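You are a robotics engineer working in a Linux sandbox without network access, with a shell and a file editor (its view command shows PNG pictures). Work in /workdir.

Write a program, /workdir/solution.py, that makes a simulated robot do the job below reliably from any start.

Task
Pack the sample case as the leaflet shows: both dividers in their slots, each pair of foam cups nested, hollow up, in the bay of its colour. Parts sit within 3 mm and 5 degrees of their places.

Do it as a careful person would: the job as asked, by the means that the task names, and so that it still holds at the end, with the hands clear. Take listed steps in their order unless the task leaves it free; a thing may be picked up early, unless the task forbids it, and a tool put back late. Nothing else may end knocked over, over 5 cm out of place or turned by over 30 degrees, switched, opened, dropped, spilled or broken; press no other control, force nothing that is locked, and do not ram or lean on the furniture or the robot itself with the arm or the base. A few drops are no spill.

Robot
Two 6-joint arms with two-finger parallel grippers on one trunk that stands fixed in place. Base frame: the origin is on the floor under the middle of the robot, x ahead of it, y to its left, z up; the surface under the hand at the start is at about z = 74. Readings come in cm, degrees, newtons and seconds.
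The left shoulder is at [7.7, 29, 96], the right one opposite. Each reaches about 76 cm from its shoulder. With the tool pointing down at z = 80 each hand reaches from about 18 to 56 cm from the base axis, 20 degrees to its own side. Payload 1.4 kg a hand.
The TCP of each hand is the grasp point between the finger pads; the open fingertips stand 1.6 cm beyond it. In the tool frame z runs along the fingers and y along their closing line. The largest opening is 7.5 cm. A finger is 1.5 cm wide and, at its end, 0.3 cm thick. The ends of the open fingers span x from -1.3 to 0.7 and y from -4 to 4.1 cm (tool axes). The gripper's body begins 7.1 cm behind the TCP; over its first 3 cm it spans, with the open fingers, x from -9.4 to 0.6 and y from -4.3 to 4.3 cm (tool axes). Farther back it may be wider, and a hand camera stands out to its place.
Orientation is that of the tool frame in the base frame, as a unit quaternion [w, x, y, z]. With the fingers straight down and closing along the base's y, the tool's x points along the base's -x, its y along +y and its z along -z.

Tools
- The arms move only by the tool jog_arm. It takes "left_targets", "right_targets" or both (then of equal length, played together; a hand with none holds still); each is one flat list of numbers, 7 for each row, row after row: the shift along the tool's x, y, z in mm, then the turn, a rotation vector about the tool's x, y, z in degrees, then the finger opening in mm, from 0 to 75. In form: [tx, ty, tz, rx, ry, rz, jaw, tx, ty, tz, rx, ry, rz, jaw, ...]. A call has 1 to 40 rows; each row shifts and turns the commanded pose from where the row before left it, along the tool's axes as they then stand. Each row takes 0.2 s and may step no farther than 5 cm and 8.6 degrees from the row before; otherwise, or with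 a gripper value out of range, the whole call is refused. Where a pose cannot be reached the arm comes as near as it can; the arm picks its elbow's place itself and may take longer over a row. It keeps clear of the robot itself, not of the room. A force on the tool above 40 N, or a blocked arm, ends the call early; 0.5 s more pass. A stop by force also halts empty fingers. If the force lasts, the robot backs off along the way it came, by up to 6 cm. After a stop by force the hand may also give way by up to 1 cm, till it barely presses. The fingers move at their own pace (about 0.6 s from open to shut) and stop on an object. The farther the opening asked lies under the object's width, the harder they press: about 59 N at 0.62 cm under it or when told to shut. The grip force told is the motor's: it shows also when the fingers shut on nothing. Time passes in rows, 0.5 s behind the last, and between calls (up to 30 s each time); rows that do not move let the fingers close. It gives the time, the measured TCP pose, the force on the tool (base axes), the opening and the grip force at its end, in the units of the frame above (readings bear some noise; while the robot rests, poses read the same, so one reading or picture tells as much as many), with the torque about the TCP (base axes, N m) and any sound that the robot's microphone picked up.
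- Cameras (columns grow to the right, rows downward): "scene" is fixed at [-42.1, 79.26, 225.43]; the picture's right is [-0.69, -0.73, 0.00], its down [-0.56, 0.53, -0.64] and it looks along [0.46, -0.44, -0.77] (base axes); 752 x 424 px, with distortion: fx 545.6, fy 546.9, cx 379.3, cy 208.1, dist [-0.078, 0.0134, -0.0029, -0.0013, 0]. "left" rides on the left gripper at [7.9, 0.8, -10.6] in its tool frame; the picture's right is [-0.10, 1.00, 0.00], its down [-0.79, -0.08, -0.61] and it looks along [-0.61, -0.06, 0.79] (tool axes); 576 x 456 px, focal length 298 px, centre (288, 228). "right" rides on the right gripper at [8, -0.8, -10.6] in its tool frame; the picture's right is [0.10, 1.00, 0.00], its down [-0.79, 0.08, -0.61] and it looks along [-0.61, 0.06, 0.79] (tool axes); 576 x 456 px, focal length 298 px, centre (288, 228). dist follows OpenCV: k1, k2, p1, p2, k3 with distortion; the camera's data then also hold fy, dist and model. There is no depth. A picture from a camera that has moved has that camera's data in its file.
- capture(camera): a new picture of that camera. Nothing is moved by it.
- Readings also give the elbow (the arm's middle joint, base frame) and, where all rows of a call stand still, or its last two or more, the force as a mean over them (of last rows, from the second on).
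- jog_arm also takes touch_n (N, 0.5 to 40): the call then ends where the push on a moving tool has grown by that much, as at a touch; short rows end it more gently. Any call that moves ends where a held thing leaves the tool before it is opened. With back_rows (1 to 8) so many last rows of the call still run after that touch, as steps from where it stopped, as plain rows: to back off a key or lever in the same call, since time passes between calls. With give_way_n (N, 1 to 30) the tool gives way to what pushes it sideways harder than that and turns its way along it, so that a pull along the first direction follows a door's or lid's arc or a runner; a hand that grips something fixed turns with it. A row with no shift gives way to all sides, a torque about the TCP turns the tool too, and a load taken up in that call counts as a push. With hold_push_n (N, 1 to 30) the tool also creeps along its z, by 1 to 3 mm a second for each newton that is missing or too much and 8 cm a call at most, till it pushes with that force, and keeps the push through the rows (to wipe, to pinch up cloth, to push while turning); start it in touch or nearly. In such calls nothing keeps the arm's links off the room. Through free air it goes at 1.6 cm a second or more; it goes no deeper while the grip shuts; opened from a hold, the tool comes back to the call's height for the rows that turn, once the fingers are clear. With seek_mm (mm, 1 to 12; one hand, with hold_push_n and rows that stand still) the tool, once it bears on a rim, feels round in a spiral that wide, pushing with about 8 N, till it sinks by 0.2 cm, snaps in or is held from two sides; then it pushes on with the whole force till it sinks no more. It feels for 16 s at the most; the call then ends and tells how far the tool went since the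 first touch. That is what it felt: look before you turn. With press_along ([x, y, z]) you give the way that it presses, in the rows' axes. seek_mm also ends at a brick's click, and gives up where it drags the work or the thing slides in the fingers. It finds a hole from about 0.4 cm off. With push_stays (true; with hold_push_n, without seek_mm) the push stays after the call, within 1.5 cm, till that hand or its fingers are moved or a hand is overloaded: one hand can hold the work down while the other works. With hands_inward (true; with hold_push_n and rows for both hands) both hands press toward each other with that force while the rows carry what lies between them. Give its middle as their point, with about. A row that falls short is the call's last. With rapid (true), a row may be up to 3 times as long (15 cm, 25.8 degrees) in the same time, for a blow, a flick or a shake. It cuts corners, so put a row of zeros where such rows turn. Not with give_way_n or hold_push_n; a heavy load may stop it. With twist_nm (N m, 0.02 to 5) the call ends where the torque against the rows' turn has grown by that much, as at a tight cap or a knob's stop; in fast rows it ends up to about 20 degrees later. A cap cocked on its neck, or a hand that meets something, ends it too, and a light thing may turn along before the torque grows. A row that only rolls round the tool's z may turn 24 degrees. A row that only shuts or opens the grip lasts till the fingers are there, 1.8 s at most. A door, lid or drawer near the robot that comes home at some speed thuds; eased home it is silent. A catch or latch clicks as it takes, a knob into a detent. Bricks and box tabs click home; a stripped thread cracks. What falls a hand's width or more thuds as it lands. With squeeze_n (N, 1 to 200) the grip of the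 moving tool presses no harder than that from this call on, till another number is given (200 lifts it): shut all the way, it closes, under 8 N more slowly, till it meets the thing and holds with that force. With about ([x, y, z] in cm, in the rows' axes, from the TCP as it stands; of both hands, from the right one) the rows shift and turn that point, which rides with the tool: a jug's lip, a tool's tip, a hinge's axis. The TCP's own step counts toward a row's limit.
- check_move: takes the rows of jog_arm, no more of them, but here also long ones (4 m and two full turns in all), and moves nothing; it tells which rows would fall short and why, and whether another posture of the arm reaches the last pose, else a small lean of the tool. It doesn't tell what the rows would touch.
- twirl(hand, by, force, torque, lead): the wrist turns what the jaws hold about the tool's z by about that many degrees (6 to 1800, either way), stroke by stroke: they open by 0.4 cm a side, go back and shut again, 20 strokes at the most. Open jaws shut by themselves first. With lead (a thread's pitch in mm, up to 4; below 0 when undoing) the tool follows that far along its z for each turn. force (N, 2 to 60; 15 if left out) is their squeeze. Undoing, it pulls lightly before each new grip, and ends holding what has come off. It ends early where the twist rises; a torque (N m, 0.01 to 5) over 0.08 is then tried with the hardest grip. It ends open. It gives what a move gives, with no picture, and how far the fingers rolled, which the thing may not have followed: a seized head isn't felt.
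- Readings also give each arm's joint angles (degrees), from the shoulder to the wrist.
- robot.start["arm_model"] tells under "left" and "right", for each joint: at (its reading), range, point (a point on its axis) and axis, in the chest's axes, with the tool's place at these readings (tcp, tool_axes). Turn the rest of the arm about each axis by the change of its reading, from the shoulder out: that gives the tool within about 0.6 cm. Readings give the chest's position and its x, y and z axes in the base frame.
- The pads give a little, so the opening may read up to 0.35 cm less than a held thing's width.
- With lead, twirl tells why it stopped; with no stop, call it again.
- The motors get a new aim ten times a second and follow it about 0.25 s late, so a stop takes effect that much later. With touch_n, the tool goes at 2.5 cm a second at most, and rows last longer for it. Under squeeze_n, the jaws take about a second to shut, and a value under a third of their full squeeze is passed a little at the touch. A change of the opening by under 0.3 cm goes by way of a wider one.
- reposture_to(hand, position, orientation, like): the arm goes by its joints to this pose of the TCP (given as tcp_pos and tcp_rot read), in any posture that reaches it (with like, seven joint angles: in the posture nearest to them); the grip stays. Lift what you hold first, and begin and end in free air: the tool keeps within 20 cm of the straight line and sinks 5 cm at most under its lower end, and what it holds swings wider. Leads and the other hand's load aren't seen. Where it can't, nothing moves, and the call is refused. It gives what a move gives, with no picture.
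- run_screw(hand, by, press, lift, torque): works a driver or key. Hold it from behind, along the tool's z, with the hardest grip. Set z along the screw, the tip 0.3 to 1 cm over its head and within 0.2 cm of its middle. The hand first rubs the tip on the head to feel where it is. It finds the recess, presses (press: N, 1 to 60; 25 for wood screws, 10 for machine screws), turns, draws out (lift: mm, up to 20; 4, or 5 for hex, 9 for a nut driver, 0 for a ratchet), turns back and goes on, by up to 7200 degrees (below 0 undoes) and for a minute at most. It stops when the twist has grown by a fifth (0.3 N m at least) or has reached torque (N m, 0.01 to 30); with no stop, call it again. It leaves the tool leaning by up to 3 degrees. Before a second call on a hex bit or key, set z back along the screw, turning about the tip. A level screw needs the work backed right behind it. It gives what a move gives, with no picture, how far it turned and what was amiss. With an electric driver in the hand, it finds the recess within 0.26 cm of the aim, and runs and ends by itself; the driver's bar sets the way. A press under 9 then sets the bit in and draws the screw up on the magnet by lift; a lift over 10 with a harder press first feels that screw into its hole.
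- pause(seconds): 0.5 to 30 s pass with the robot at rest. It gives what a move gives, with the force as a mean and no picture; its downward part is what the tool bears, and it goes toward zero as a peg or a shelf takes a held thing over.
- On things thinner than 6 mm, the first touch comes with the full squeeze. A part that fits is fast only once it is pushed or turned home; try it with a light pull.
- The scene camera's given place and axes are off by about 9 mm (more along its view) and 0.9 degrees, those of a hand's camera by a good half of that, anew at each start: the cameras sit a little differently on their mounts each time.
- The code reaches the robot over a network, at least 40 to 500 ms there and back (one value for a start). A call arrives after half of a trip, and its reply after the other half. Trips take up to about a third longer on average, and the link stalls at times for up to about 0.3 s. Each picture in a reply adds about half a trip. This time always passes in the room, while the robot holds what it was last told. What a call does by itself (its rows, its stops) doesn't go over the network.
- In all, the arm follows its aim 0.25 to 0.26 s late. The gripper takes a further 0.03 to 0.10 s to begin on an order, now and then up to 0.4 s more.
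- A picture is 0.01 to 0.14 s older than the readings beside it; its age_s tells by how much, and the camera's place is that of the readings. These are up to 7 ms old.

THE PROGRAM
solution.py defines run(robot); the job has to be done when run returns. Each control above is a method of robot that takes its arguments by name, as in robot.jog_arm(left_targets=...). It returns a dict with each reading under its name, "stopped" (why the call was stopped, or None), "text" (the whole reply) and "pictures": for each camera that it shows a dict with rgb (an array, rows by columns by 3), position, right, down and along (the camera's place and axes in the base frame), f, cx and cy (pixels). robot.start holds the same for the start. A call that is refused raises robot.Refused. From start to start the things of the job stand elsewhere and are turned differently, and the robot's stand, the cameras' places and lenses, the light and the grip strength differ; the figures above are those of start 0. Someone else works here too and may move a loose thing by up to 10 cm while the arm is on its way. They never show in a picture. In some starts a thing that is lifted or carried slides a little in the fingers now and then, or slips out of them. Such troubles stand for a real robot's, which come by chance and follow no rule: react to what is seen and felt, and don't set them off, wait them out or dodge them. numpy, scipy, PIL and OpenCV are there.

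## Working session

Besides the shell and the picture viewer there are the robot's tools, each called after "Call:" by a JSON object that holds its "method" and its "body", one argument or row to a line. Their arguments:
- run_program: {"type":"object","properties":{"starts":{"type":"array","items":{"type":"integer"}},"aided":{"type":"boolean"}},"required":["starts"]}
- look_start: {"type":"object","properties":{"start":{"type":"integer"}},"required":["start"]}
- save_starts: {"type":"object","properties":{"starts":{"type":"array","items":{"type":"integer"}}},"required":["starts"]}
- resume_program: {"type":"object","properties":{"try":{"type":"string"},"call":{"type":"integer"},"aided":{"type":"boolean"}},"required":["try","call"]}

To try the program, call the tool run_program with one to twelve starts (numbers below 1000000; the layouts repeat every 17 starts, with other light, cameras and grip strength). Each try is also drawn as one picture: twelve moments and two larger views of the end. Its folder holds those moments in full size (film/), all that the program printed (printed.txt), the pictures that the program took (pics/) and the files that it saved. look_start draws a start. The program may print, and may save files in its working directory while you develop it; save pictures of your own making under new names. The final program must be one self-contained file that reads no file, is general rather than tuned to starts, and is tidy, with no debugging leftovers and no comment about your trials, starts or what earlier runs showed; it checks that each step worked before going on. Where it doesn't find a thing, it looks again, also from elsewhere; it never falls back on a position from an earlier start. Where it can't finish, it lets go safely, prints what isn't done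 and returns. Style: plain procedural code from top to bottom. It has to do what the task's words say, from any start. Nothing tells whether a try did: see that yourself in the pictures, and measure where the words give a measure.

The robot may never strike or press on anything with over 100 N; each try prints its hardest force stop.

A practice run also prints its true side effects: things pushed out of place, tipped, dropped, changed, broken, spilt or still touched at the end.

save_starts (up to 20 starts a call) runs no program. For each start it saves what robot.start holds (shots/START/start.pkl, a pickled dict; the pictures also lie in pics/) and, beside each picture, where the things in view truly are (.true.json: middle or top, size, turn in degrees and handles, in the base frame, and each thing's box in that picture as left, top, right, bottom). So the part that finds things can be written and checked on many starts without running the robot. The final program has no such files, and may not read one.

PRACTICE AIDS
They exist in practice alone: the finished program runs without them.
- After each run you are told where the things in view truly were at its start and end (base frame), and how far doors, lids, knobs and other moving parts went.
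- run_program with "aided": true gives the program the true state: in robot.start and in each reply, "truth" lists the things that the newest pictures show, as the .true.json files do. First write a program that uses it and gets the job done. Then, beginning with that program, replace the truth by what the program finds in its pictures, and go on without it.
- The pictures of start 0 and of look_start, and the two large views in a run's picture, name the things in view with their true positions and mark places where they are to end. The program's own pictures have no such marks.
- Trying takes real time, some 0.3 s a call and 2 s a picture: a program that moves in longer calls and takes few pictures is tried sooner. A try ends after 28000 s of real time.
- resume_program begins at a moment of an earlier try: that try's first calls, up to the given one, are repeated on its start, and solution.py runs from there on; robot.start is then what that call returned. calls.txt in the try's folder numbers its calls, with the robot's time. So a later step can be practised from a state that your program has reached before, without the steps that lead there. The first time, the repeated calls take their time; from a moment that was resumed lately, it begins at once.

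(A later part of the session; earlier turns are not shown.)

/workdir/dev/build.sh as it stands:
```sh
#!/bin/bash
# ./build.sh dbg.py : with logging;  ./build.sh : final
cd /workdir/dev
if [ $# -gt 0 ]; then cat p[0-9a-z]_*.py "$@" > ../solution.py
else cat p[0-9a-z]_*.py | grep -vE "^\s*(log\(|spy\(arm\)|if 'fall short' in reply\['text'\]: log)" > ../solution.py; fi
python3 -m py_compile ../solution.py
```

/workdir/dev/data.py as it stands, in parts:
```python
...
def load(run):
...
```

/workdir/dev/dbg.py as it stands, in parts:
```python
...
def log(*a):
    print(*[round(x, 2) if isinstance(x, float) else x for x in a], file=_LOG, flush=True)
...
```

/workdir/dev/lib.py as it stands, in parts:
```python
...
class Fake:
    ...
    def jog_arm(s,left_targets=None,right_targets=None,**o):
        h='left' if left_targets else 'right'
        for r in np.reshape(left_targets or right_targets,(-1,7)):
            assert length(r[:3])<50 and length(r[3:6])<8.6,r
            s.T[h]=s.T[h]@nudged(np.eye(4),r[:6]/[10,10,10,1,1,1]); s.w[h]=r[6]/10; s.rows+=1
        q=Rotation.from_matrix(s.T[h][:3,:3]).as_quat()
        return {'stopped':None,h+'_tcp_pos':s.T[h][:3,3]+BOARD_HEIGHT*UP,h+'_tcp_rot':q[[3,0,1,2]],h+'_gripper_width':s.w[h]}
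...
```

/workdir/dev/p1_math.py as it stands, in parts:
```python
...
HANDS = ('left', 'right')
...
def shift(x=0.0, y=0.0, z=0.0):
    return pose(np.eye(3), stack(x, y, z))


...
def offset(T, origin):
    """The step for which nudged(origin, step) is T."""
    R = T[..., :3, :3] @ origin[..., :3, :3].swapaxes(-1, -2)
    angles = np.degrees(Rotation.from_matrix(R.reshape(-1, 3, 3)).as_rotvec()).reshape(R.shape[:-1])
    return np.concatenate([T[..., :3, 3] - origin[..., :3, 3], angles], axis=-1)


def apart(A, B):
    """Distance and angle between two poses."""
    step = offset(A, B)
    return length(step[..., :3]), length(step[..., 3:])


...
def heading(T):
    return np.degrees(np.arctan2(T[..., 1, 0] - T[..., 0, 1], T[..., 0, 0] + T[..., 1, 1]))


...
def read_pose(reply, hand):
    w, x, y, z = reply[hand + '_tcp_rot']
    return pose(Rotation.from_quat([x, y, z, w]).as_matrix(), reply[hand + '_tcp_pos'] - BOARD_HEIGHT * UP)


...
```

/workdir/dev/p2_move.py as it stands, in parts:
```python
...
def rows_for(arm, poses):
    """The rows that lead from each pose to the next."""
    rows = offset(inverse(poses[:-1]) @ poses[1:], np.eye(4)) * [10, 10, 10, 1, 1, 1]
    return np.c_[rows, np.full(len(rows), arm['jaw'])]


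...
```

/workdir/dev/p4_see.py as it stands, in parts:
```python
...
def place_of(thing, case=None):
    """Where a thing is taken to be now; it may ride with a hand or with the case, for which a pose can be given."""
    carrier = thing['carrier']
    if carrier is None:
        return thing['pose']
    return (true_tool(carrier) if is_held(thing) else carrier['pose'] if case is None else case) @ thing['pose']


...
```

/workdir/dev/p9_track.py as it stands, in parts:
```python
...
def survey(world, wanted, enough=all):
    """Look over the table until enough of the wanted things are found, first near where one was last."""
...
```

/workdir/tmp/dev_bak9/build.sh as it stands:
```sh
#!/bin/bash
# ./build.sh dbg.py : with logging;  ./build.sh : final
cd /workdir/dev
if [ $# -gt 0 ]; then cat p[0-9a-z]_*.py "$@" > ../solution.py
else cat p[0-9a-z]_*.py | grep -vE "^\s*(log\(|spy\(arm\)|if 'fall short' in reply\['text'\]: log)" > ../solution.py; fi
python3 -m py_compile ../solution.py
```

Call:
{"method": "run_program", "body": {
  "starts": [120,121,122,123,124,125,126,127,128,129,130,131],
  "aided": true
}}

```text
start 120: the program ran to its end; ended at 688 s after 499 calls; force stops 0; side effects: none; picture: runs/026_start120/film.png
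truly, at the start (base frame, cm): slotted divider middle [26.2, -9.5, 77.0], turned -90.0 degrees; slotted divider middle [22.7, -9.5, 77.0], turned -90.0 degrees; foam cup middle [44.0, 10.5, 76.6], turned -90.0 degrees; foam cup middle [28.8, -36.2, 76.6], turned -57.0 degrees; foam cup middle [47.6, -47.2, 76.6], turned -154.0 degrees; foam cup middle [28.2, 25.6, 76.6], turned -144.0 degrees; foam cup middle [44.0, -29.5, 76.6], turned 4.0 degrees; foam cup middle [30.0, 10.5, 76.6], turned 84.0 degrees; foam cup middle [47.2, 29.9, 76.6], turned -157.0 degrees; foam cup middle [28.6, -53.6, 76.3], turned 158.0 degrees; sample case middle [41.0, -9.5, 77.3], turned -90.0 degrees; sample case board middle [37.0, -9.5, 75.1], turned -90.0 degrees; sample case leaflet middle [70.0, -16.1, 87.3], turned -86.0 degrees
truly, at the end (base frame, cm): slotted divider middle [41.0, -9.5, 77.4], turned -90.0 degrees; slotted divider middle [41.0, -9.5, 77.4], turned -180.0 degrees; foam cup middle [46.8, -3.7, 77.0], turned -90.0 degrees; foam cup middle [46.8, -3.7, 77.6], turned 90.0 degrees; foam cup middle [46.8, -15.2, 77.7], turned -90.0 degrees; foam cup middle [46.8, -15.3, 77.0], turned -88.0 degrees; foam cup middle [35.2, -3.7, 77.0], turned 90.0 degrees; foam cup middle [35.2, -3.7, 77.6], turned 90.0 degrees; foam cup middle [35.2, -15.3, 77.0], turned -90.0 degrees; foam cup middle [35.2, -15.3, 77.6], turned -90.0 degrees; sample case middle [41.0, -9.5, 77.3], turned -90.0 degrees; sample case board middle [37.0, -9.5, 75.1], turned -90.0 degrees; sample case leaflet middle [70.0, -16.1, 87.3], turned -86.0 degrees
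Trouble: the white cup is not where it was
The case is packed.

start 121: the program ran to its end; ended at 748 s after 598 calls; force stops 0; side effects: none; picture: runs/026_start121/film.png
truly, at the start (base frame, cm): slotted divider middle [26.2, 10.5, 77.0], turned -90.0 degrees; slotted divider middle [22.7, 10.5, 77.0], turned -90.0 degrees; foam cup middle [44.0, 30.5, 76.6], turned -90.0 degrees; foam cup middle [30.0, -9.5, 76.6], turned -10.0 degrees; foam cup middle [48.8, -28.0, 76.6], turned 171.0 degrees; foam cup middle [26.3, 47.9, 76.6], turned 20.0 degrees; foam cup middle [50.1, -14.9, 76.6], turned -172.0 degrees; foam cup middle [28.3, 32.9, 76.6], turned 156.0 degrees; foam cup middle [47.4, 46.6, 76.6], turned -155.0 degrees; foam cup middle [28.7, -31.9, 76.6], turned -169.0 degrees; sample case middle [41.0, 10.5, 77.3], turned -90.0 degrees; sample case board middle [37.0, 10.5, 75.1], turned -90.0 degrees; sample case leaflet middle [70.1, 3.4, 87.3], turned -83.0 degrees
truly, at the end (base frame, cm): slotted divider middle [41.0, 10.5, 77.4], turned -90.0 degrees; slotted divider middle [41.0, 10.6, 77.4], turned 0.0 degrees; foam cup middle [46.7, 16.4, 77.6], turned -90.0 degrees; foam cup middle [46.7, 16.4, 77.0], turned -90.0 degrees; foam cup middle [46.7, 4.6, 77.0], turned -90.0 degrees; foam cup middle [46.6, 4.7, 77.6], turned -91.0 degrees; foam cup middle [35.2, 16.3, 77.0], turned -90.0 degrees; foam cup middle [35.2, 16.3, 77.6], turned 90.0 degrees; foam cup middle [35.3, 4.8, 77.0], turned 90.0 degrees; foam cup middle [35.3, 4.7, 77.6], turned -90.0 degrees; sample case middle [41.0, 10.5, 77.3], turned -90.0 degrees; sample case board middle [37.0, 10.5, 75.1], turned -90.0 degrees; sample case leaflet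 middle [70.1, 3.4, 87.3], turned -83.0 degrees
The case is packed.

start 122: the program ran to its end; ended at 1013 s after 642 calls; force stops 0; side effects: none; picture: runs/026_start122/film.png
truly, at the start (base frame, cm): slotted divider middle [36.2, 10.5, 77.0], turned -90.0 degrees; slotted divider middle [32.7, 10.5, 77.0], turned -90.0 degrees; foam cup middle [54.0, 30.5, 76.6], turned -90.0 degrees; foam cup middle [40.0, -9.5, 76.6], turned -10.0 degrees; foam cup middle [56.7, -31.5, 76.6], turned 46.0 degrees; foam cup middle [35.0, 50.1, 76.6], turned -153.0 degrees; foam cup middle [54.0, -9.5, 76.6], turned 4.0 degrees; foam cup middle [40.0, 30.5, 76.6], turned 84.0 degrees; foam cup middle [50.8, 52.6, 76.6], turned -84.0 degrees; foam cup middle [40.4, -27.6, 76.6], turned 89.0 degrees; sample case board middle [47.0, 10.5, 75.1], turned -90.0 degrees; sample case middle [51.0, 10.5, 77.3], turned -90.0 degrees
truly, at the end (base frame, cm): slotted divider middle [51.1, 10.5, 77.4], turned -90.0 degrees; slotted divider middle [51.1, 10.5, 77.4], turned 0.0 degrees; foam cup middle [56.9, 16.2, 77.6], turned -90.0 degrees; foam cup middle [56.9, 16.2, 77.0], turned 89.0 degrees; foam cup middle [56.8, 4.6, 77.0], turned 90.0 degrees; foam cup middle [56.8, 4.6, 77.6], turned 90.0 degrees; foam cup middle [45.2, 16.3, 77.6], turned 90.0 degrees; foam cup middle [45.2, 16.3, 77.0], turned 90.0 degrees; foam cup middle [45.1, 4.8, 77.0], turned -90.0 degrees; foam cup middle [45.0, 4.8, 77.6], turned 90.0 degrees; sample case middle [51.0, 10.5, 77.3], turned -90.0 degrees; sample case board middle [47.0, 10.5, 75.1], turned -90.0 degrees; sample case leaflet middle [75.7, 21.0, 87.3], turned -89.0 degrees
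Trouble: the yellow divider does not go into its slots
Trouble: an arm did not get where it was sent (stopped in row 4 (left hand): the held thing left the tool; the commanded pose is now the measured one)
The case is packed.

start 123: the program ran to its end; ended at 625 s after 514 calls; force stops 0; side effects: none; picture: runs/026_start123/film.png
truly, at the start (base frame, cm): slotted divider middle [31.2, 5.5, 77.0], turned -90.0 degrees; slotted divider middle [27.7, 5.5, 77.0], turned -90.0 degrees; foam cup middle [49.0, 25.5, 76.6], turned -90.0 degrees; foam cup middle [35.0, -14.5, 76.6], turned -10.0 degrees; foam cup middle [52.7, -29.7, 76.6], turned -120.0 degrees; foam cup middle [28.1, 41.4, 76.6], turned -78.0 degrees; foam cup middle [49.0, -14.5, 76.6], turned 4.0 degrees; foam cup middle [31.8, 28.8, 76.6], turned -2.0 degrees; foam cup middle [51.6, 38.3, 76.6], turned -160.0 degrees; foam cup middle [35.0, -28.0, 76.6], turned 131.0 degrees; sample case board middle [42.0, 5.5, 75.1], turned -90.0 degrees; sample case middle [46.0, 5.5, 77.3], turned -90.0 degrees; sample case leaflet middle [70.4, 11.5, 87.3], turned -88.0 degrees
truly, at the end (base frame, cm): slotted divider middle [46.0, 5.5, 77.4], turned -90.0 degrees; slotted divider middle [46.0, 5.6, 77.4], turned 0.0 degrees; foam cup middle [51.8, 11.3, 77.6], turned -90.0 degrees; foam cup middle [51.7, 11.3, 77.0], turned -90.0 degrees; foam cup middle [51.8, -0.3, 77.0], turned -90.0 degrees; foam cup middle [51.8, -0.3, 77.6], turned 90.0 degrees; foam cup middle [40.1, 11.2, 77.0], turned 88.0 degrees; foam cup middle [40.1, 11.3, 77.6], turned 90.0 degrees; foam cup middle [40.3, -0.1, 77.0], turned 91.0 degrees; foam cup middle [40.2, -0.1, 77.6], turned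 90.0 degrees; sample case middle [46.0, 5.5, 77.3], turned -90.0 degrees; sample case board middle [42.0, 5.5, 75.1], turned -90.0 degrees; sample case leaflet middle [70.4, 11.5, 87.3], turned -88.0 degrees
The case is packed.

start 124: the program ran to its end; ended at 810 s after 520 calls; force stops 0; side effects: none; picture: runs/026_start124/film.png
truly, at the start (base frame, cm): slotted divider middle [21.2, 5.5, 77.0], turned -90.0 degrees; foam cup middle [39.0, 25.5, 76.6], turned -90.0 degrees; foam cup middle [25.0, -14.5, 76.6], turned -10.0 degrees; foam cup middle [42.1, -30.1, 76.6], turned 178.0 degrees; foam cup middle [22.8, 41.8, 76.6], turned -14.0 degrees; foam cup middle [39.7, -17.6, 76.6], turned 103.0 degrees; foam cup middle [25.0, 25.5, 76.6], turned 84.0 degrees; foam cup middle [46.4, 38.9, 76.6], turned 113.0 degrees; foam cup middle [20.3, -34.2, 76.6], turned -37.0 degrees; sample case middle [36.0, 5.5, 77.3], turned -90.0 degrees; sample case board middle [32.0, 5.5, 75.1], turned -90.0 degrees; sample case leaflet middle [61.7, -4.0, 87.3], turned -95.0 degrees
truly, at the end (base frame, cm): slotted divider middle [36.0, 5.6, 77.4], turned -90.0 degrees; slotted divider middle [36.0, 5.5, 77.4], turned 0.0 degrees; foam cup middle [41.9, 11.4, 77.6], turned -90.0 degrees; foam cup middle [41.8, 11.3, 77.0], turned -90.0 degrees; foam cup middle [41.8, -0.1, 77.0], turned -89.0 degrees; foam cup middle [41.8, -0.1, 77.6], turned -90.0 degrees; foam cup middle [30.3, 11.4, 77.6], turned 90.0 degrees; foam cup middle [30.2, 11.4, 77.0], turned 90.0 degrees; foam cup middle [30.3, -0.3, 77.6], turned -90.0 degrees; sample case middle [36.0, 5.5, 77.3], turned -90.0 degrees; sample case board middle [32.0, 5.5, 75.1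], turned -90.0 degrees; sample case leaflet middle [61.7, -4.0, 87.3], turned -95.0 degrees
Trouble: the yellow divider does not go into its slots
The case is packed.

start 125: the program ran to its end; ended at 720 s after 579 calls; force stops 0; side effects: none; picture: runs/026_start125/film.png
truly, at the start (base frame, cm): slotted divider middle [26.2, 0.5, 77.0], turned -90.0 degrees; slotted divider middle [22.7, 0.5, 77.0], turned -90.0 degrees; foam cup middle [44.8, 26.7, 76.6], turned -59.0 degrees; foam cup middle [30.0, -19.5, 76.6], turned -10.0 degrees; foam cup middle [48.9, -33.3, 76.6], turned 117.0 degrees; foam cup middle [24.0, 35.0, 76.6], turned 127.0 degrees; foam cup middle [44.0, -19.5, 76.6], turned 4.0 degrees; foam cup middle [30.0, 20.5, 76.6], turned 84.0 degrees; foam cup middle [41.0, 44.4, 76.4], turned 88.0 degrees; foam cup middle [30.2, -37.5, 76.6], turned 73.0 degrees; sample case middle [41.0, 0.5, 77.3], turned -90.0 degrees; sample case board middle [37.0, 0.5, 75.1], turned -90.0 degrees
truly, at the end (base frame, cm): slotted divider middle [41.0, 0.4, 77.4], turned -90.0 degrees; slotted divider middle [41.0, 0.5, 77.4], turned -180.0 degrees; foam cup middle [46.8, 6.3, 77.6], turned -91.0 degrees; foam cup middle [46.8, 6.3, 77.0], turned -90.0 degrees; foam cup middle [46.9, -5.3, 77.6], turned 90.0 degrees; foam cup middle [46.8, -5.3, 77.0], turned -90.0 degrees; foam cup middle [35.3, 6.2, 77.0], turned 89.0 degrees; foam cup middle [35.3, 6.2, 77.6], turned 89.0 degrees; foam cup middle [35.3, -5.3, 77.6], turned 90.0 degrees; sample case middle [41.0, 0.5, 77.3], turned -90.0 degrees; sample case board middle [37.0, 0.5, 75.1], turned -90.0 degrees; sample case leaflet middle [69.6, -7.6, 87.3],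 turned -94.0 degrees
Trouble: the yellow divider does not go into its slots
The case is packed.

start 126: the program ran to its end; ended at 773 s after 527 calls; force stops 0; side effects: none; picture: runs/026_start126/film.png
truly, at the start (base frame, cm): slotted divider middle [26.2, 5.5, 77.0], turned -90.0 degrees; slotted divider middle [22.7, 5.5, 77.0], turned -90.0 degrees; foam cup middle [45.2, 29.0, 76.6], turned -37.0 degrees; foam cup middle [30.0, -14.5, 76.6], turned -10.0 degrees; foam cup middle [48.4, -34.8, 76.6], turned 95.0 degrees; foam cup middle [28.7, 40.7, 76.6], turned 141.0 degrees; foam cup middle [47.2, -15.4, 76.6], turned -1.0 degrees; foam cup middle [30.0, 25.5, 76.6], turned 84.0 degrees; foam cup middle [48.7, 43.2, 76.6], turned 9.0 degrees; foam cup middle [22.4, -27.5, 76.6], turned -173.0 degrees; sample case middle [41.0, 5.5, 77.3], turned -90.0 degrees; sample case board middle [37.0, 5.5, 75.1], turned -90.0 degrees; sample case leaflet middle [70.0, 3.7, 87.3], turned -79.0 degrees
truly, at the end (base frame, cm): slotted divider middle [41.1, 5.5, 77.4], turned -90.0 degrees; slotted divider middle [41.1, 5.4, 77.4], turned 0.0 degrees; foam cup middle [46.8, 11.3, 77.6], turned -90.0 degrees; foam cup middle [46.8, 11.2, 77.0], turned -90.0 degrees; foam cup middle [46.7, -0.3, 77.0], turned 92.0 degrees; foam cup middle [46.7, -0.3, 77.7], turned -90.0 degrees; foam cup middle [35.2, 11.2, 77.0], turned 90.0 degrees; foam cup middle [35.3, 11.3, 77.6], turned 90.0 degrees; foam cup middle [35.2, -0.4, 77.0], turned -90.0 degrees; foam cup middle [35.1, -0.4, 77.6], turned 90.0 degrees; sample case middle [41.0, 5.5, 77.3], turned -90.0 degrees; sample case board middle [37.0, 5.5, 75.1], turned -90.0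 degrees; sample case leaflet middle [70.0, 3.7, 87.3], turned -79.0 degrees
The case is packed.

start 127: the program ran to its end; ended at 715 s after 522 calls; force stops 0; side effects: none; picture: runs/026_start127/film.png
truly, at the start (base frame, cm): slotted divider middle [31.2, -9.5, 77.0], turned -90.0 degrees; slotted divider middle [27.7, -9.5, 77.0], turned -90.0 degrees; foam cup middle [51.2, 10.2, 76.6], turned -90.0 degrees; foam cup middle [35.0, -29.5, 76.6], turned -10.0 degrees; foam cup middle [55.0, -48.3, 76.6], turned -134.0 degrees; foam cup middle [32.5, 26.0, 76.6], turned 129.0 degrees; foam cup middle [49.0, -29.5, 76.6], turned 4.0 degrees; foam cup middle [35.0, 10.5, 76.6], turned 84.0 degrees; foam cup middle [54.1, 23.8, 76.6], turned 121.0 degrees; foam cup middle [28.7, -46.6, 76.6], turned 26.0 degrees; sample case middle [46.0, -9.5, 77.3], turned -90.0 degrees; sample case board middle [42.0, -9.5, 75.1], turned -90.0 degrees; sample case leaflet middle [73.7, -7.2, 87.3], turned -97.0 degrees
truly, at the end (base frame, cm): slotted divider middle [46.0, -9.5, 77.4], turned -90.0 degrees; slotted divider middle [46.0, -9.5, 77.4], turned -180.0 degrees; foam cup middle [51.8, -3.7, 77.6], turned -90.0 degrees; foam cup middle [51.8, -3.7, 77.0], turned -90.0 degrees; foam cup middle [51.8, -15.3, 77.0], turned -90.0 degrees; foam cup middle [51.8, -15.3, 77.6], turned 90.0 degrees; foam cup middle [40.1, -3.7, 77.0], turned 88.0 degrees; foam cup middle [40.1, -3.7, 77.6], turned 89.0 degrees; foam cup middle [40.3, -15.2, 77.6], turned 90.0 degrees; foam cup middle [40.2, -15.3, 77.0], turned 90.0 degrees; sample case middle [46.0, -9.5, 77.3], turned -90.0 degrees; sample case board middle [42.0, -9.5, 75.1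], turned -90.0 degrees; sample case leaflet middle [73.7, -7.2, 87.3], turned -97.0 degrees
The case is packed.

start 128: the program ran to its end; ended at 742 s after 583 calls; force stops 0; side effects: none; picture: runs/026_start128/film.png
truly, at the start (base frame, cm): slotted divider middle [31.2, 0.5, 77.0], turned -90.0 degrees; slotted divider middle [27.7, 0.5, 77.0], turned -90.0 degrees; foam cup middle [49.0, 20.5, 76.6], turned -90.0 degrees; foam cup middle [35.0, -19.5, 76.6], turned -10.0 degrees; foam cup middle [57.1, -34.3, 76.6], turned 176.0 degrees; foam cup middle [30.4, 41.1, 76.6], turned -157.0 degrees; foam cup middle [49.0, -19.5, 76.6], turned 4.0 degrees; foam cup middle [35.0, 20.5, 76.6], turned 84.0 degrees; foam cup middle [55.4, 35.2, 76.6], turned 131.0 degrees; foam cup middle [27.3, -37.5, 76.6], turned 100.0 degrees; sample case board middle [42.0, 0.5, 75.1], turned -90.0 degrees; sample case middle [46.0, 0.5, 77.3], turned -90.0 degrees
truly, at the end (base frame, cm): slotted divider middle [46.1, 0.5, 77.4], turned -90.0 degrees; slotted divider middle [46.0, 0.5, 77.4], turned -180.0 degrees; foam cup middle [51.8, 6.4, 77.6], turned -90.0 degrees; foam cup middle [51.8, 6.4, 77.0], turned -90.0 degrees; foam cup middle [51.9, -5.2, 77.6], turned -91.0 degrees; foam cup middle [51.9, -5.3, 77.0], turned -90.0 degrees; foam cup middle [40.3, 6.2, 77.0], turned 89.0 degrees; foam cup middle [40.3, 6.3, 77.6], turned 89.0 degrees; foam cup middle [40.3, -5.3, 77.0], turned 90.0 degrees; foam cup middle [40.4, -5.4, 77.7], turned -90.0 degrees; sample case middle [46.0, 0.5, 77.3], turned -90.0 degrees; sample case board middle [42.0, 0.5, 75.1], turned -90.0 degrees; sample case leaflet middle [75.6, 2.5, 87.3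], turned -80.0 degrees
Trouble: the yellow divider does not go into its slots
The case is packed.

start 129: the program ran to its end; ended at 665 s after 503 calls; force stops 0; side effects: none; picture: runs/026_start129/film.png
truly, at the start (base frame, cm): slotted divider middle [26.2, -9.5, 77.0], turned -90.0 degrees; slotted divider middle [22.7, -9.5, 77.0], turned -90.0 degrees; foam cup middle [44.0, 10.5, 76.6], turned -90.0 degrees; foam cup middle [35.7, -30.6, 76.6], turned -110.0 degrees; foam cup middle [44.6, -49.5, 76.6], turned 12.0 degrees; foam cup middle [26.9, 30.7, 76.6], turned 43.0 degrees; foam cup middle [49.3, -31.3, 76.6], turned 6.0 degrees; foam cup middle [27.5, 11.3, 76.6], turned -151.0 degrees; foam cup middle [46.3, 24.0, 76.6], turned 47.0 degrees; foam cup middle [29.4, -53.5, 76.4], turned -103.0 degrees; sample case board middle [37.0, -9.5, 75.1], turned -90.0 degrees; sample case middle [41.0, -9.5, 77.3], turned -90.0 degrees
truly, at the end (base frame, cm): slotted divider middle [41.0, -9.6, 77.4], turned -90.0 degrees; slotted divider middle [41.0, -9.5, 77.4], turned -180.0 degrees; foam cup middle [46.8, -3.7, 77.0], turned -89.0 degrees; foam cup middle [46.8, -3.7, 77.6], turned -89.0 degrees; foam cup middle [46.8, -15.3, 77.0], turned 92.0 degrees; foam cup middle [46.8, -15.3, 77.6], turned 91.0 degrees; foam cup middle [35.3, -3.8, 77.0], turned 90.0 degrees; foam cup middle [35.3, -3.7, 77.6], turned -90.0 degrees; foam cup middle [35.2, -15.3, 77.6], turned 89.0 degrees; foam cup middle [35.2, -15.3, 77.0], turned 89.0 degrees; sample case middle [41.0, -9.5, 77.3], turned -90.0 degrees; sample case board middle [37.0, -9.5, 75.1], turned -90.0 degrees; sample case leaflet middle [71.3, -9.1,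 87.3], turned -74.0 degrees
The case is packed.

start 130: the program ran to its end; ended at 903 s after 564 calls; force stops 0; side effects: none; picture: runs/026_start130/film.png
truly, at the start (base frame, cm): slotted divider middle [36.2, -9.5, 77.0], turned -90.0 degrees; slotted divider middle [32.7, -9.5, 77.0], turned -90.0 degrees; foam cup middle [54.0, 10.5, 76.6], turned -90.0 degrees; foam cup middle [40.0, -29.5, 76.6], turned -10.0 degrees; foam cup middle [48.8, -51.8, 76.6], turned 104.0 degrees; foam cup middle [45.8, 26.1, 76.6], turned 166.0 degrees; foam cup middle [54.0, -29.5, 76.6], turned 4.0 degrees; foam cup middle [36.5, 9.0, 76.6], turned 1.0 degrees; foam cup middle [62.8, 23.3, 76.6], turned 162.0 degrees; foam cup middle [34.6, -44.0, 76.6], turned -175.0 degrees; sample case board middle [47.0, -9.5, 75.1], turned -90.0 degrees; sample case middle [51.0, -9.5, 77.3], turned -90.0 degrees
truly, at the end (base frame, cm): slotted divider middle [51.0, -9.5, 77.4], turned -90.0 degrees; slotted divider middle [51.0, -9.4, 77.4], turned -180.0 degrees; foam cup middle [56.9, -3.8, 77.6], turned -90.0 degrees; foam cup middle [56.9, -3.7, 77.0], turned -90.0 degrees; foam cup middle [56.9, -15.3, 77.0], turned 88.0 degrees; foam cup middle [56.8, -15.3, 77.6], turned 90.0 degrees; foam cup middle [45.2, -3.8, 77.0], turned 88.0 degrees; foam cup middle [45.2, -3.9, 77.6], turned -92.0 degrees; foam cup middle [45.3, -15.1, 77.7], turned 89.0 degrees; foam cup middle [45.2, -15.2, 77.0], turned -90.0 degrees; sample case middle [51.0, -9.5, 77.3], turned -90.0 degrees; sample case board middle [47.0, -9.5, 75.1], turned -90.0 degrees; sample case leaflet middle [76.1, -13.3, 87.3], turned -88.0 degrees
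Trouble: the yellow divider does not go into its slots
The case is packed.

start 131: the program ran to its end; ended at 884 s after 546 calls; force stops 0; side effects: none; picture: runs/026_start131/film.png
truly, at the start (base frame, cm): slotted divider middle [31.2, 0.5, 77.0], turned -90.0 degrees; slotted divider middle [27.7, 0.5, 77.0], turned -90.0 degrees; foam cup middle [49.0, 20.5, 76.6], turned -90.0 degrees; foam cup middle [35.0, -19.5, 76.6], turned -10.0 degrees; foam cup middle [52.7, -37.5, 76.6], turned -2.0 degrees; foam cup middle [27.1, 39.1, 76.6], turned 3.0 degrees; foam cup middle [49.0, -19.5, 76.6], turned 4.0 degrees; foam cup middle [35.0, 20.5, 76.6], turned 84.0 degrees; foam cup middle [50.3, 38.9, 76.6], turned 152.0 degrees; foam cup middle [33.4, -38.0, 76.6], turned -143.0 degrees; sample case board middle [42.0, 0.5, 75.1], turned -90.0 degrees; sample case middle [46.0, 0.5, 77.3], turned -90.0 degrees
truly, at the end (base frame, cm): slotted divider middle [46.1, 0.5, 77.4], turned -90.0 degrees; slotted divider middle [46.1, 0.5, 77.4], turned 180.0 degrees; foam cup middle [51.8, 6.3, 77.6], turned -90.0 degrees; foam cup middle [51.8, 6.3, 77.0], turned -90.0 degrees; foam cup middle [51.8, -5.3, 77.0], turned 90.0 degrees; foam cup middle [51.8, -5.2, 77.6], turned 90.0 degrees; foam cup middle [40.3, 6.3, 77.0], turned 90.0 degrees; foam cup middle [40.3, 6.2, 77.6], turned 90.0 degrees; foam cup middle [40.3, -5.1, 77.0], turned 89.0 degrees; foam cup middle [40.3, -5.1, 77.6], turned -93.0 degrees; sample case middle [46.0, 0.5, 77.3], turned -90.0 degrees; sample case board middle [42.0, 0.5, 75.1], turned -90.0 degrees; sample case leaflet middle [74.5, -4.1, 87.3], turned -80.0 degrees
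The case is packed.
```

```bash
cd /workdir; for s in 122 124 125 128 130; do echo == $s; grep -v "^\[view\|   case" runs/026_start$s/log.txt | grep -B5 "go into its slots" | cut -c1-160; done; grep -B14 -A22 "left the tool" runs/026_start122/log.txt | cut -c1-160; cat dev/lib.py; cat dev/t86.py
```

```text
== 122
   at 4.85 miss 0.12 [ 0.11  0.05 -0.01  0.03 -0.04  0.06] tool [ 0.07 -0.01  0.01  0.02 -0.09 -0.07]
   held yellow [-0.02 -0.01 -0.06  0.22 -0.04 -0.06] 135 0.89 True 1 width 0.28
   at 4.85 miss 0.09 [ 0.04  0.07 -0.   -0.06  0.06  0.05] tool [ 0.01  0.02 -0.01  0.16  0.08 -0.04]
   held yellow [-0.01  0.04  0.04  0.6  -2.19 -0.03] 118 0.8 True 3 width 0.28
   at 3.8 miss 0.59 [ 0.24 -0.03  0.27 -0.81 -2.7  -0.01] tool [ 0.14 -0.04  0.06 -0.19 -0.4   0.03]
TROUBLE the yellow divider does not go into its slots
== 124
   at 4.85 miss 0.11 [-0.06  0.04 -0.04  0.18  0.26  0.13] tool [-0.    0.06 -0.03  0.07  0.3   0.2 ]
   held yellow [-0.04 -0.02 -0.01  0.04 -0.   -0.02] 152 0.87 True 1 width 0.26
   at 4.85 miss 0.06 [ 0.05  0.01 -0.02 -0.01 -0.   -0.08] tool [ 0.02 -0.   -0.01 -0.01  0.02 -0.13]
   held yellow [-0.06  0.01  0.02  0.29 -3.41  0.19] 144 0.87 True 1 width 0.26
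   at 3.8 miss 0.6 [ 0.21 -0.05  0.11 -0.35 -3.58 -0.33] tool [ 0.09 -0.01 -0.13 -0.01 -0.11 -0.08]
TROUBLE the yellow divider does not go into its slots
== 125
   at 4.85 miss 0.15 [-0.04 -0.11  0.02 -0.15  0.11  0.11] tool [-0.01 -0.04  0.06  0.04 -0.08  0.1 ]
   held yellow [-0.03  0.05 -0.06 -0.32 -0.08  0.2 ] 152 0.85 True 1 width 0.26
   at 4.85 miss 0.06 [ 0.04  0.    0.04  0.23 -0.01 -0.08] tool [-0.01 -0.05 -0.04 -0.14  0.11 -0.01]
   held yellow [-0.1   0.02  0.04 -0.26 -3.1  -0.02] 139 0.86 True 1 width 0.26
   at 3.8 miss 0.55 [ 0.18  0.06  0.05  0.41 -3.6   0.06] tool [-0.02  0.1  -0.15  0.09 -0.47  0.14]
TROUBLE the yellow divider does not go into its slots
== 128
   at 4.85 miss 0.18 [ 0.05 -0.16 -0.05 -0.16  0.17 -0.  ] tool [-0.04 -0.08 -0.02  0.01  0.06  0.18]
   held yellow [-0.04  0.   -0.03 -0.02 -0.09 -0.12] 132 0.77 True 5 width 0.27
   at 4.85 miss 0.08 [ 0.04 -0.02  0.06  0.   -0.17 -0.12] tool [ 0.01 -0.01  0.   -0.02 -0.06 -0.22]
   held yellow [ 0.02  0.01  0.08 -0.01 -2.53 -0.12] 131 0.82 True 1 width 0.27
   at 3.8 miss 0.55 [ 0.14  0.04  0.23  0.09 -2.93  0.23] tool [ 0.05 -0.01 -0.05  0.1  -0.28  0.12]
TROUBLE the yellow divider does not go into its slots
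== 130
   at 4.85 miss 0.19 [ 0.11 -0.12  0.07  0.22  0.04 -0.1 ] tool [-0.01 -0.05  0.05  0.05 -0.01 -0.  ]
   held yellow [ 0.03  0.    0.   -0.01  0.02  0.06] 146 0.82 True 2 width 0.24
   at 4.85 miss 0.08 [-0.01  0.05 -0.01  0.15 -0.18 -0.09] tool [ 0.03 -0.   -0.02  0.09 -0.21 -0.12]
   held yellow [ 0.03  0.    0.02 -0.04 -1.74 -0.45] 144 0.83 True 1 width 0.24
   at 3.8 miss 0.61 [ 0.26  0.09  0.34  0.15 -2.36  0.21] tool [ 0.12  0.03  0.13  0.28 -0.52 -0.17]
TROUBLE the yellow divider does not go into its slots
   release [ 0.02 -0.02 -0.04  0.32  0.13  0.21] lift 0.18 gap 0.23 az [-0.73  0.68]
[view 111] left release<set_down<deliver
   case [ 0.05 -0.03  0.02  0.12 -0.07  0.01] 247 0.75 0.57 6
   measured white cup [(np.int64(123), np.float64(0.97))]
INSPECT white cup 0 True [0.05] [-0.05  0.03 -0.05  0.16  0.13  0.81]
move black cup left 0.0 2.0
[view 112] left sight_resting<grasp<pick_up
   resting black [-0.08 -0.01 -0.02  0.19  0.08  0.16] 135 0.89 True
[view 113] left sight_resting<grasp<pick_up
   resting black [-0.02 -0.07  0.01  0.15  0.06 -0.  ] 132 0.9 True
   at grip [ 0.01 -0.01  0.1   0.41 -0.16  0.36] 0.22
[view 114] left pick_up<take<next_step
   held black [-0.05  0.01  0.11  1.93 -0.14  1.86] 115 0.94 True 1 width 0.22
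   deliver [ 0. inf]
TROUBLE an arm did not get where it was sent (stopped in row 4 (left hand): the held thing left the tool; the commanded pose is now the measured one)
[view 115] left look_at<find_case<review
   case [ 0.13  0.11 -0.03 -0.29  0.01  0.13] 367 0.87 0.67 6
INSPECT yellow divider 0 True [-0.05 -0.05] [0. 0. 0. 0. 0. 0.]
   measured black cup [(np.int64(130), np.float64(0.87))]
INSPECT black cup 0 True [0.11] [ 0.14 -0.08 -0.03  0.62 -2.75 -0.05]
   measured pink cup [(np.int64(139), np.float64(0.88))]
INSPECT pink cup 0 True [0.11] [-0.01 -0.1  -0.11  0.27 -0.06 -0.02]
   measured beige cup [(np.int64(134), np.float64(1.0))]
INSPECT beige cup 0 True [0.04] [ 0.03  0.04 -0.02  0.56  0.17  0.08]
   measured white cup [(np.int64(109), np.float64(1.0))]
INSPECT white cup 0 True [0.12] [-0.11  0.03 -0.07 -0.1  -0.    0.65]
   fallen [56.72 16.33 -0.04] [0.16, 0.16, 0.15, 0.14, 0.14, 0.14] [(128, 0.86, 0.265, 2), (127, 0.85, 0.265, 3), (77, 0.55, 0.261, 22), (77, 0.5, 0.243, 28), (
   fallen [56.72  4.75  0.03] [0.24, 0.24, 0.23, 0.23, 0.21, 0.21] [(140, 0.89, 0.265, 0), (140, 0.89, 0.265, 0), (140, 0.89, 0.265, 0), (139, 0.88, 0.265, 0), 
   fallen [45.14 16.32 -0.04] [0.22, 0.21, 0.21, 0.2, 0.2, 0.2] [(134, 1.0, 0.265, 0), (134, 1.0, 0.265, 0), (84, 0.58, 0.247, 16), (134, 1.0, 0.265, 0), (76, 0
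   fallen [45.14  4.74  0.03] [0.17, 0.17, 0.17, 0.16, 0.16, 0.16] [(109, 1.0, 0.178, 0), (38, 0.57, 0.0, 65), (109, 1.0, 0.178, 0), (109, 1.0, 0.178, 0), (109,
   noticed beige 0.27 [53.97 -9.55 -0.11] 0.01
   noticed black 5 [55.59 25.63  0.55] 22.26
move black cup left 0.97 2.0
[view 116] left sight_resting<grasp<pick_up
   resting black [ 0.03  0.18  0.06  0.03  0.43 -0.06] 138 0.92 True
[view 117] left sight_resting<grasp<pick_up
   resting black [-0.02 -0.08 -0.08  0.02  0.06  0.03] 133 0.91 True
import glob, pickle, types, json, time, sys
for _f in sorted(glob.glob('/workdir/dev/p[0-9a-z]_*.py')): exec(compile(open(_f).read(), _f, 'exec'))
from mont import mont
np.set_printoptions(precision=2, suppress=True, linewidth=170)
def fake(s): return types.SimpleNamespace(start=pickle.load(open(f'/workdir/shots/{s}/start.pkl','rb')))
def truth(s): return json.load(open(f'/workdir/shots/{s}/pics/000_scene.true.json'))['things']
def draw(view, pts, zoom=1, colour=(0,255,0), im=None):
    if im is None: im=cv2.resize((255*(np.clip(view['image'],0,255)[...,::-1]/255)**.8).astype(np.uint8),None,fx=zoom,fy=zoom,interpolation=cv2.INTER_CUBIC)
    if len(pts):
        for p in (project(view,pts[:,:3])+.5)*zoom-.5:
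            if np.abs(p).max()<5000: cv2.circle(im,tuple((p*16).astype(int)),10,colour,-1,cv2.LINE_AA,4)
    return im
def log(*a): print(*[round(x, 2) if isinstance(x, float) else x for x in a])
def saved(run, n):
    d=pickle.load(open(f'/workdir/runs/{run}/view{n:03d}.pkl','rb')); W=d['world']; a=[x for x in W['arms'] if x['hand']==d['hand']][0]
    return W,a,make_view(W,a,d['picture']),d
class Fake:
    Refused=RuntimeError
    def __init__(s,n):
        s.start=fake(n).start; s.T={h:read_pose(s.start,h) for h in HANDS}; s.w={h:7.5 for h in HANDS}; s.rows=0
    def jog_arm(s,left_targets=None,right_targets=None,**o):
        h='left' if left_targets else 'right'
        for r in np.reshape(left_targets or right_targets,(-1,7)):
            assert length(r[:3])<50 and length(r[3:6])<8.6,r
            s.T[h]=s.T[h]@nudged(np.eye(4),r[:6]/[10,10,10,1,1,1]); s.w[h]=r[6]/10; s.rows+=1
        q=Rotation.from_matrix(s.T[h][:3,:3]).as_quat()
        return {'stopped':None,h+'_tcp_pos':s.T[h][:3,3]+BOARD_HEIGHT*UP,h+'_tcp_rot':q[[3,0,1,2]],h+'_gripper_width':s.w[h]}
def true_world(s):
    r=Fake(s); W=make_world(r); tr=truth(s); c=[t for t in tr if t['name']=='sample case'][0]['centre']
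    W.update(home=shift(c[0],c[1]),doubt=0); W['case']['pose']=W['home']
    for name,t in zip(DIVIDERS,tr[:2]): W['things'].append(dict(kind='divider',name=name,carrier=None,pose=shift(*t['centre'][:2],2.2)@turn(z=90)))
    for b,t in zip((0,0,1,1,2,2,3,3),[t for t in tr if t['name']=='foam cup']):
        side=np.sign(t['centre'][1]-c[1])
        W['things'].append(dict(kind='cup',name='cup%d'%b,bay=b,carrier=None,pose=shift(*t['centre'][:2],t['centre'][2]-74.8)@turn(x=-side*t['tilt'])@turn(z=t['yaw'])@shift(z=-1.8)))
    return W
from lib import *
import os
run=sys.argv[1]; bay=BAY_NAMES.index(sys.argv[2]); a0,a1=int(sys.argv[3]),int(sys.argv[4])
def show(tag,tr,c):
    cs=[t for t in tr if t['name']=='sample case']
    if cs: c[:]=cs[0]['centre']
    out=[(np.round(np.array(t['centre'][:2])-c[:2]-BAYS[bay,:2],1).tolist(),t['centre'][2],t['yaw'],t['tilt']) for t in tr if t['name']=='foam cup' and length(np.array(t['centre'][:2])-c[:2]-BAYS[bay,:2])<3.5]
    print(tag,out,c[:2])
c=np.zeros(3)
for n in range(a0,a1+1):
    f=f'../runs/{run}/spy{n:03d}.pkl'
    if os.path.exists(f): show('  spy',pickle.load(open(f,'rb')),c)
    d=pickle.load(open(f'../runs/{run}/view{n:03d}.pkl','rb')); show('%d %s %s'%(n,d['hand'],d['who'][:30]),d['truth'],c)
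```

```bash
cd /workdir/dev; cat > t88.py <<'EOF'
import glob,re,pickle,numpy as np,sys
np.set_printoptions(precision=3,suppress=True,linewidth=170)
rows=[]
for r in sorted(sum([glob.glob('../runs/%s_*'%p) for p in sys.argv[1:]],[])):
    L=open(r+'/log.txt').read().split('\n'); view=None; name=None; last=None; views=[]
    for i,l in enumerate(L):
        m=re.match(r'\[view (\d+)\] (\w+)',l)
        if m: views.append((int(m[1]),m[2]))
        m=re.match(r'   held (\w+)',l)
        if m: name=m[1]
        m=re.match(r'   at (4.85|3.8) miss (\S+) \[([^\]]*)\]',l)
        if m and name in('blue','yellow'):
            off=np.array(m[3].split(),float)
            if m[1]=='4.85':
                tr=sum([pickle.load(open(r+'/view%03d.pkl'%v,'rb'))['truth'] for v,_ in views[-2:]],[])
                c=[t for t in tr if t['name']=='sample case']; d=[t for t in tr if t['name']=='slotted divider' and t['centre'][2]>80]
                last=(np.array(d[0]['centre'])-c[0]['centre']-[0,0,.12+4.85],off,views[-2][1]) if c and d else None
            elif last:
                rows.append((r[8:],name,last[2],last[0],last[1],float(m[2]),off))
for name in('blue','yellow'):
  for hand in ('left','right'):
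    R=[x for x in rows if x[1]==name and x[2]==hand]
    e=np.array([x[3]-x[4][:3] for x in R]); t=np.array([x[3] for x in R])
    print(name,hand,len(R),'true-est',e.mean(0),e.std(0),'true',t.mean(0),t.std(0),'caught',sum(x[5]>.3 for x in R))
for x in rows:
    if x[5]>.28: print(x[0],x[1],x[2],'true',x[3],'est',x[4][:3],x[5],x[6])
pickle.dump(rows,open('../tmp/t88.pkl','wb'))
EOF
python3 t88.py 022 023 025 026
```

```text
blue left 29 true-est [0.019 0.02  0.006] [0.032 0.042 0.028] true [0.021 0.028 0.006] [0.041 0.058 0.043] caught 0
blue right 20 true-est [-0.008 -0.001  0.013] [0.064 0.036 0.047] true [-0.025 -0.01   0.   ] [0.077 0.054 0.064] caught 1
yellow left 26 true-est [0.02  0.017 0.013] [0.038 0.036 0.034] true [ 0.027  0.023 -0.008] [0.044 0.058 0.062] caught 3
yellow right 29 true-est [0.007 0.01  0.017] [0.032 0.031 0.032] true [0.017 0.01  0.033] [0.053 0.048 0.056] caught 4
022_start40 yellow right true [0.   0.1  0.03] est [-0.03  0.04 -0.01] 0.29 [-0.17  0.05  0.   -0.17  0.07  0.91]
022_start59 yellow right true [0.   0.   0.03] est [ 0.02 -0.04  0.01] 0.58 [ 0.19  0.08  0.1   0.75 -3.49  0.27]
025_start116 blue right true [0.   0.   0.03] est [-0.05  0.03  0.04] 0.64 [ 0.14  0.29  0.21  2.85 -0.01 -0.38]
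025_start203 yellow left true [ 0.    0.1  -0.07] est [ 0.01  0.08 -0.05] 0.64 [ 0.26 -0.08  0.   -0.45 -3.91 -0.12]
026_start122 yellow left true [0.1  0.1  0.03] est [ 0.04  0.07 -0.  ] 0.59 [ 0.24 -0.03  0.27 -0.81 -2.7  -0.01]
026_start124 yellow left true [0.1  0.   0.03] est [ 0.05  0.01 -0.02] 0.6 [ 0.21 -0.05  0.11 -0.35 -3.58 -0.33]
026_start125 yellow right true [0.   0.   0.03] est [0.04 0.   0.04] 0.55 [ 0.18  0.06  0.05  0.41 -3.6   0.06]
026_start128 yellow right true [0.1  0.   0.03] est [ 0.04 -0.02  0.06] 0.55 [ 0.14  0.04  0.23  0.09 -2.93  0.23]
026_start130 yellow right true [0.   0.1  0.03] est [-0.01  0.05 -0.01] 0.61 [ 0.26  0.09  0.34  0.15 -2.36  0.21]
```

```bash
cd /workdir/dev; cat > t89.py <<'EOF'
from lib import *
import re
out=[]
for r in sorted(sum([glob.glob('../runs/%s_*'%p) for p in sys.argv[1:]],[])):
    L=open(r+'/log.txt').read().split('\n'); views=[]; J=pickle.load(open(r+'/jogs.pkl','rb'))
    for i,l in enumerate(L):
        m=re.match(r'\[view (\d+)\] (\w+)',l)
        if m: views.append((int(m[1]),m[2]))
        m=re.match(r'   held (\w+)',l)
        if m: name=m[1]
        m=re.match(r'   at (3.8) miss (\S+) \[([^\]]*)\]',l)
        if m and name in('blue','yellow'):
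            n,h=views[-2]
            js=[j for j in J if j[0]==n and j[1]==h]
            j=js[0]; e=offset(j[9]@shift(z=4),j[8]@shift(z=4))
            out.append((name,h,float(m[2]),e,offset(j[8],j[7]),j[2],r[8:]))
for name in('blue','yellow'):
  for h in HANDS:
    e=np.array([o[3] for o in out if o[0]==name and o[1]==h and o[2]<.3]); print(name,h,len(e),e.mean(0),e.std(0))
for o in out:
    if o[2]>.3: print(o)
EOF
python3 t89.py 022 023 025 026
```

```text
blue left 29 [ 0.01 -0.01  0.17 -0.07 -0.1  -0.06] [0.06 0.06 0.14 0.2  0.21 0.16]
blue right 19 [-0.01  0.    0.2   0.1  -0.1   0.03] [0.09 0.06 0.14 0.17 0.19 0.15]
yellow left 23 [-0.02  0.    0.16 -0.    0.02 -0.01] [0.07 0.06 0.13 0.15 0.13 0.12]
yellow right 25 [-0.01 -0.02  0.15 -0.01  0.05 -0.01] [0.06 0.04 0.11 0.17 0.14 0.15]
('yellow', 'right', 0.58, array([ 0.15,  0.13,  0.31, -0.04, -0.34,  0.06]), array([-0.02,  0.04, -1.06,  0.02,  0.11,  0.17]), 2, '022_start59')
('blue', 'right', 0.64, array([ 0.14,  0.23,  0.32,  0.49, -0.33,  0.06]), array([ 0.05, -0.01, -1.1 , -0.02, -0.17,  0.05]), 2, '025_start116')
('yellow', 'left', 0.64, array([ 0.22, -0.22,  0.48,  0.06, -0.42, -0.06]), array([-0.02, -0.09, -1.01, -0.28, -0.15,  0.04]), 2, '025_start203')
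('yellow', 'left', 0.59, array([ 0.23, -0.09,  0.22, -0.3 , -0.51,  0.03]), array([-0.04, -0.07, -1.05,  0.07, -0.06, -0.05]), 2, '026_start122')
('yellow', 'left', 0.6, array([ 0.09, -0.1 ,  0.31, -0.23, -0.33, -0.22]), array([-0.05, -0.03, -1.02,  0.01, -0.01,  0.08]), 2, '026_start124')
('yellow', 'right', 0.55, array([ 0.08,  0.12,  0.18,  0.33, -0.13,  0.04]), array([-0.05,  0.01, -1.1 , -0.23,  0.01,  0.08]), 2, '026_start125')
('yellow', 'right', 0.55, array([ 0.18,  0.1 ,  0.45,  0.35, -0.5 , -0.1 ]), array([-0.03,  0.02, -1.09, -0.  ,  0.17,  0.12]), 2, '026_start128')
('yellow', 'right', 0.61, array([ 0.25,  0.04,  0.41,  0.43, -0.65, -0.26]), array([ 0.02, -0.03, -1.03, -0.16,  0.18,  0.09]), 2, '026_start130')
```

```bash
cd /workdir/dev; cat > drop.py <<'EOF'


# practice only: let a divider fall once, somewhere on its way
_DROP = dict(done=False, gone=0.0)
_play = play
def play(arm, poses, **options):
    thing = arm['thing']
    if 'at' not in _DROP:
        rng = np.random.default_rng(int(arm['robot'].start['pictures']['scene']['rgb'].sum()))
        _DROP.update(at=rng.uniform(6, 28), name=['blue', 'yellow'][rng.integers(2)])
    if _DROP['done'] or thing is None or thing['name'] != _DROP['name']:
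        return _play(arm, poses, **options)
    gone = _DROP['gone'] + np.cumsum(apart(poses[1:], poses[:-1])[0])
    if gone[-1] < _DROP['at']:
        _DROP['gone'] = gone[-1]
        return _play(arm, poses, **options)
    k = int(np.argmax(gone >= _DROP['at'])) + 1
    rows = rows_for(arm, np.concatenate([poses[:k + 1], poses[[k] * 7]]))
    rows[k - 1:k + 2, 6] = 7
    reply = arm['robot'].jog_arm(**{arm['hand'] + '_targets': rows[-40:].ravel().tolist()})
    arm.update(read=read_pose(reply, arm['hand']), width=reply[arm['hand'] + '_gripper_width'])
    _DROP['done'] = True
    log('DROPPED', thing['name'], _DROP['at'], place_of(thing)[:3, 3], heading(place_of(thing)))
    return 'the held thing left the tool'
EOF
cat > dropstop.py <<'EOF'
_next_step = next_step
def next_step(world):
    if _DROP['done']:
        survey(world, [t for t in world['things'][:2]])
        raise SystemExit
    return _next_step(world)
_run = run
def run(robot):
    try:
        _run(robot)
    except SystemExit:
        pass
EOF
./build.sh dbg.py drop.py dropstop.py
```

```text
(no output)
```

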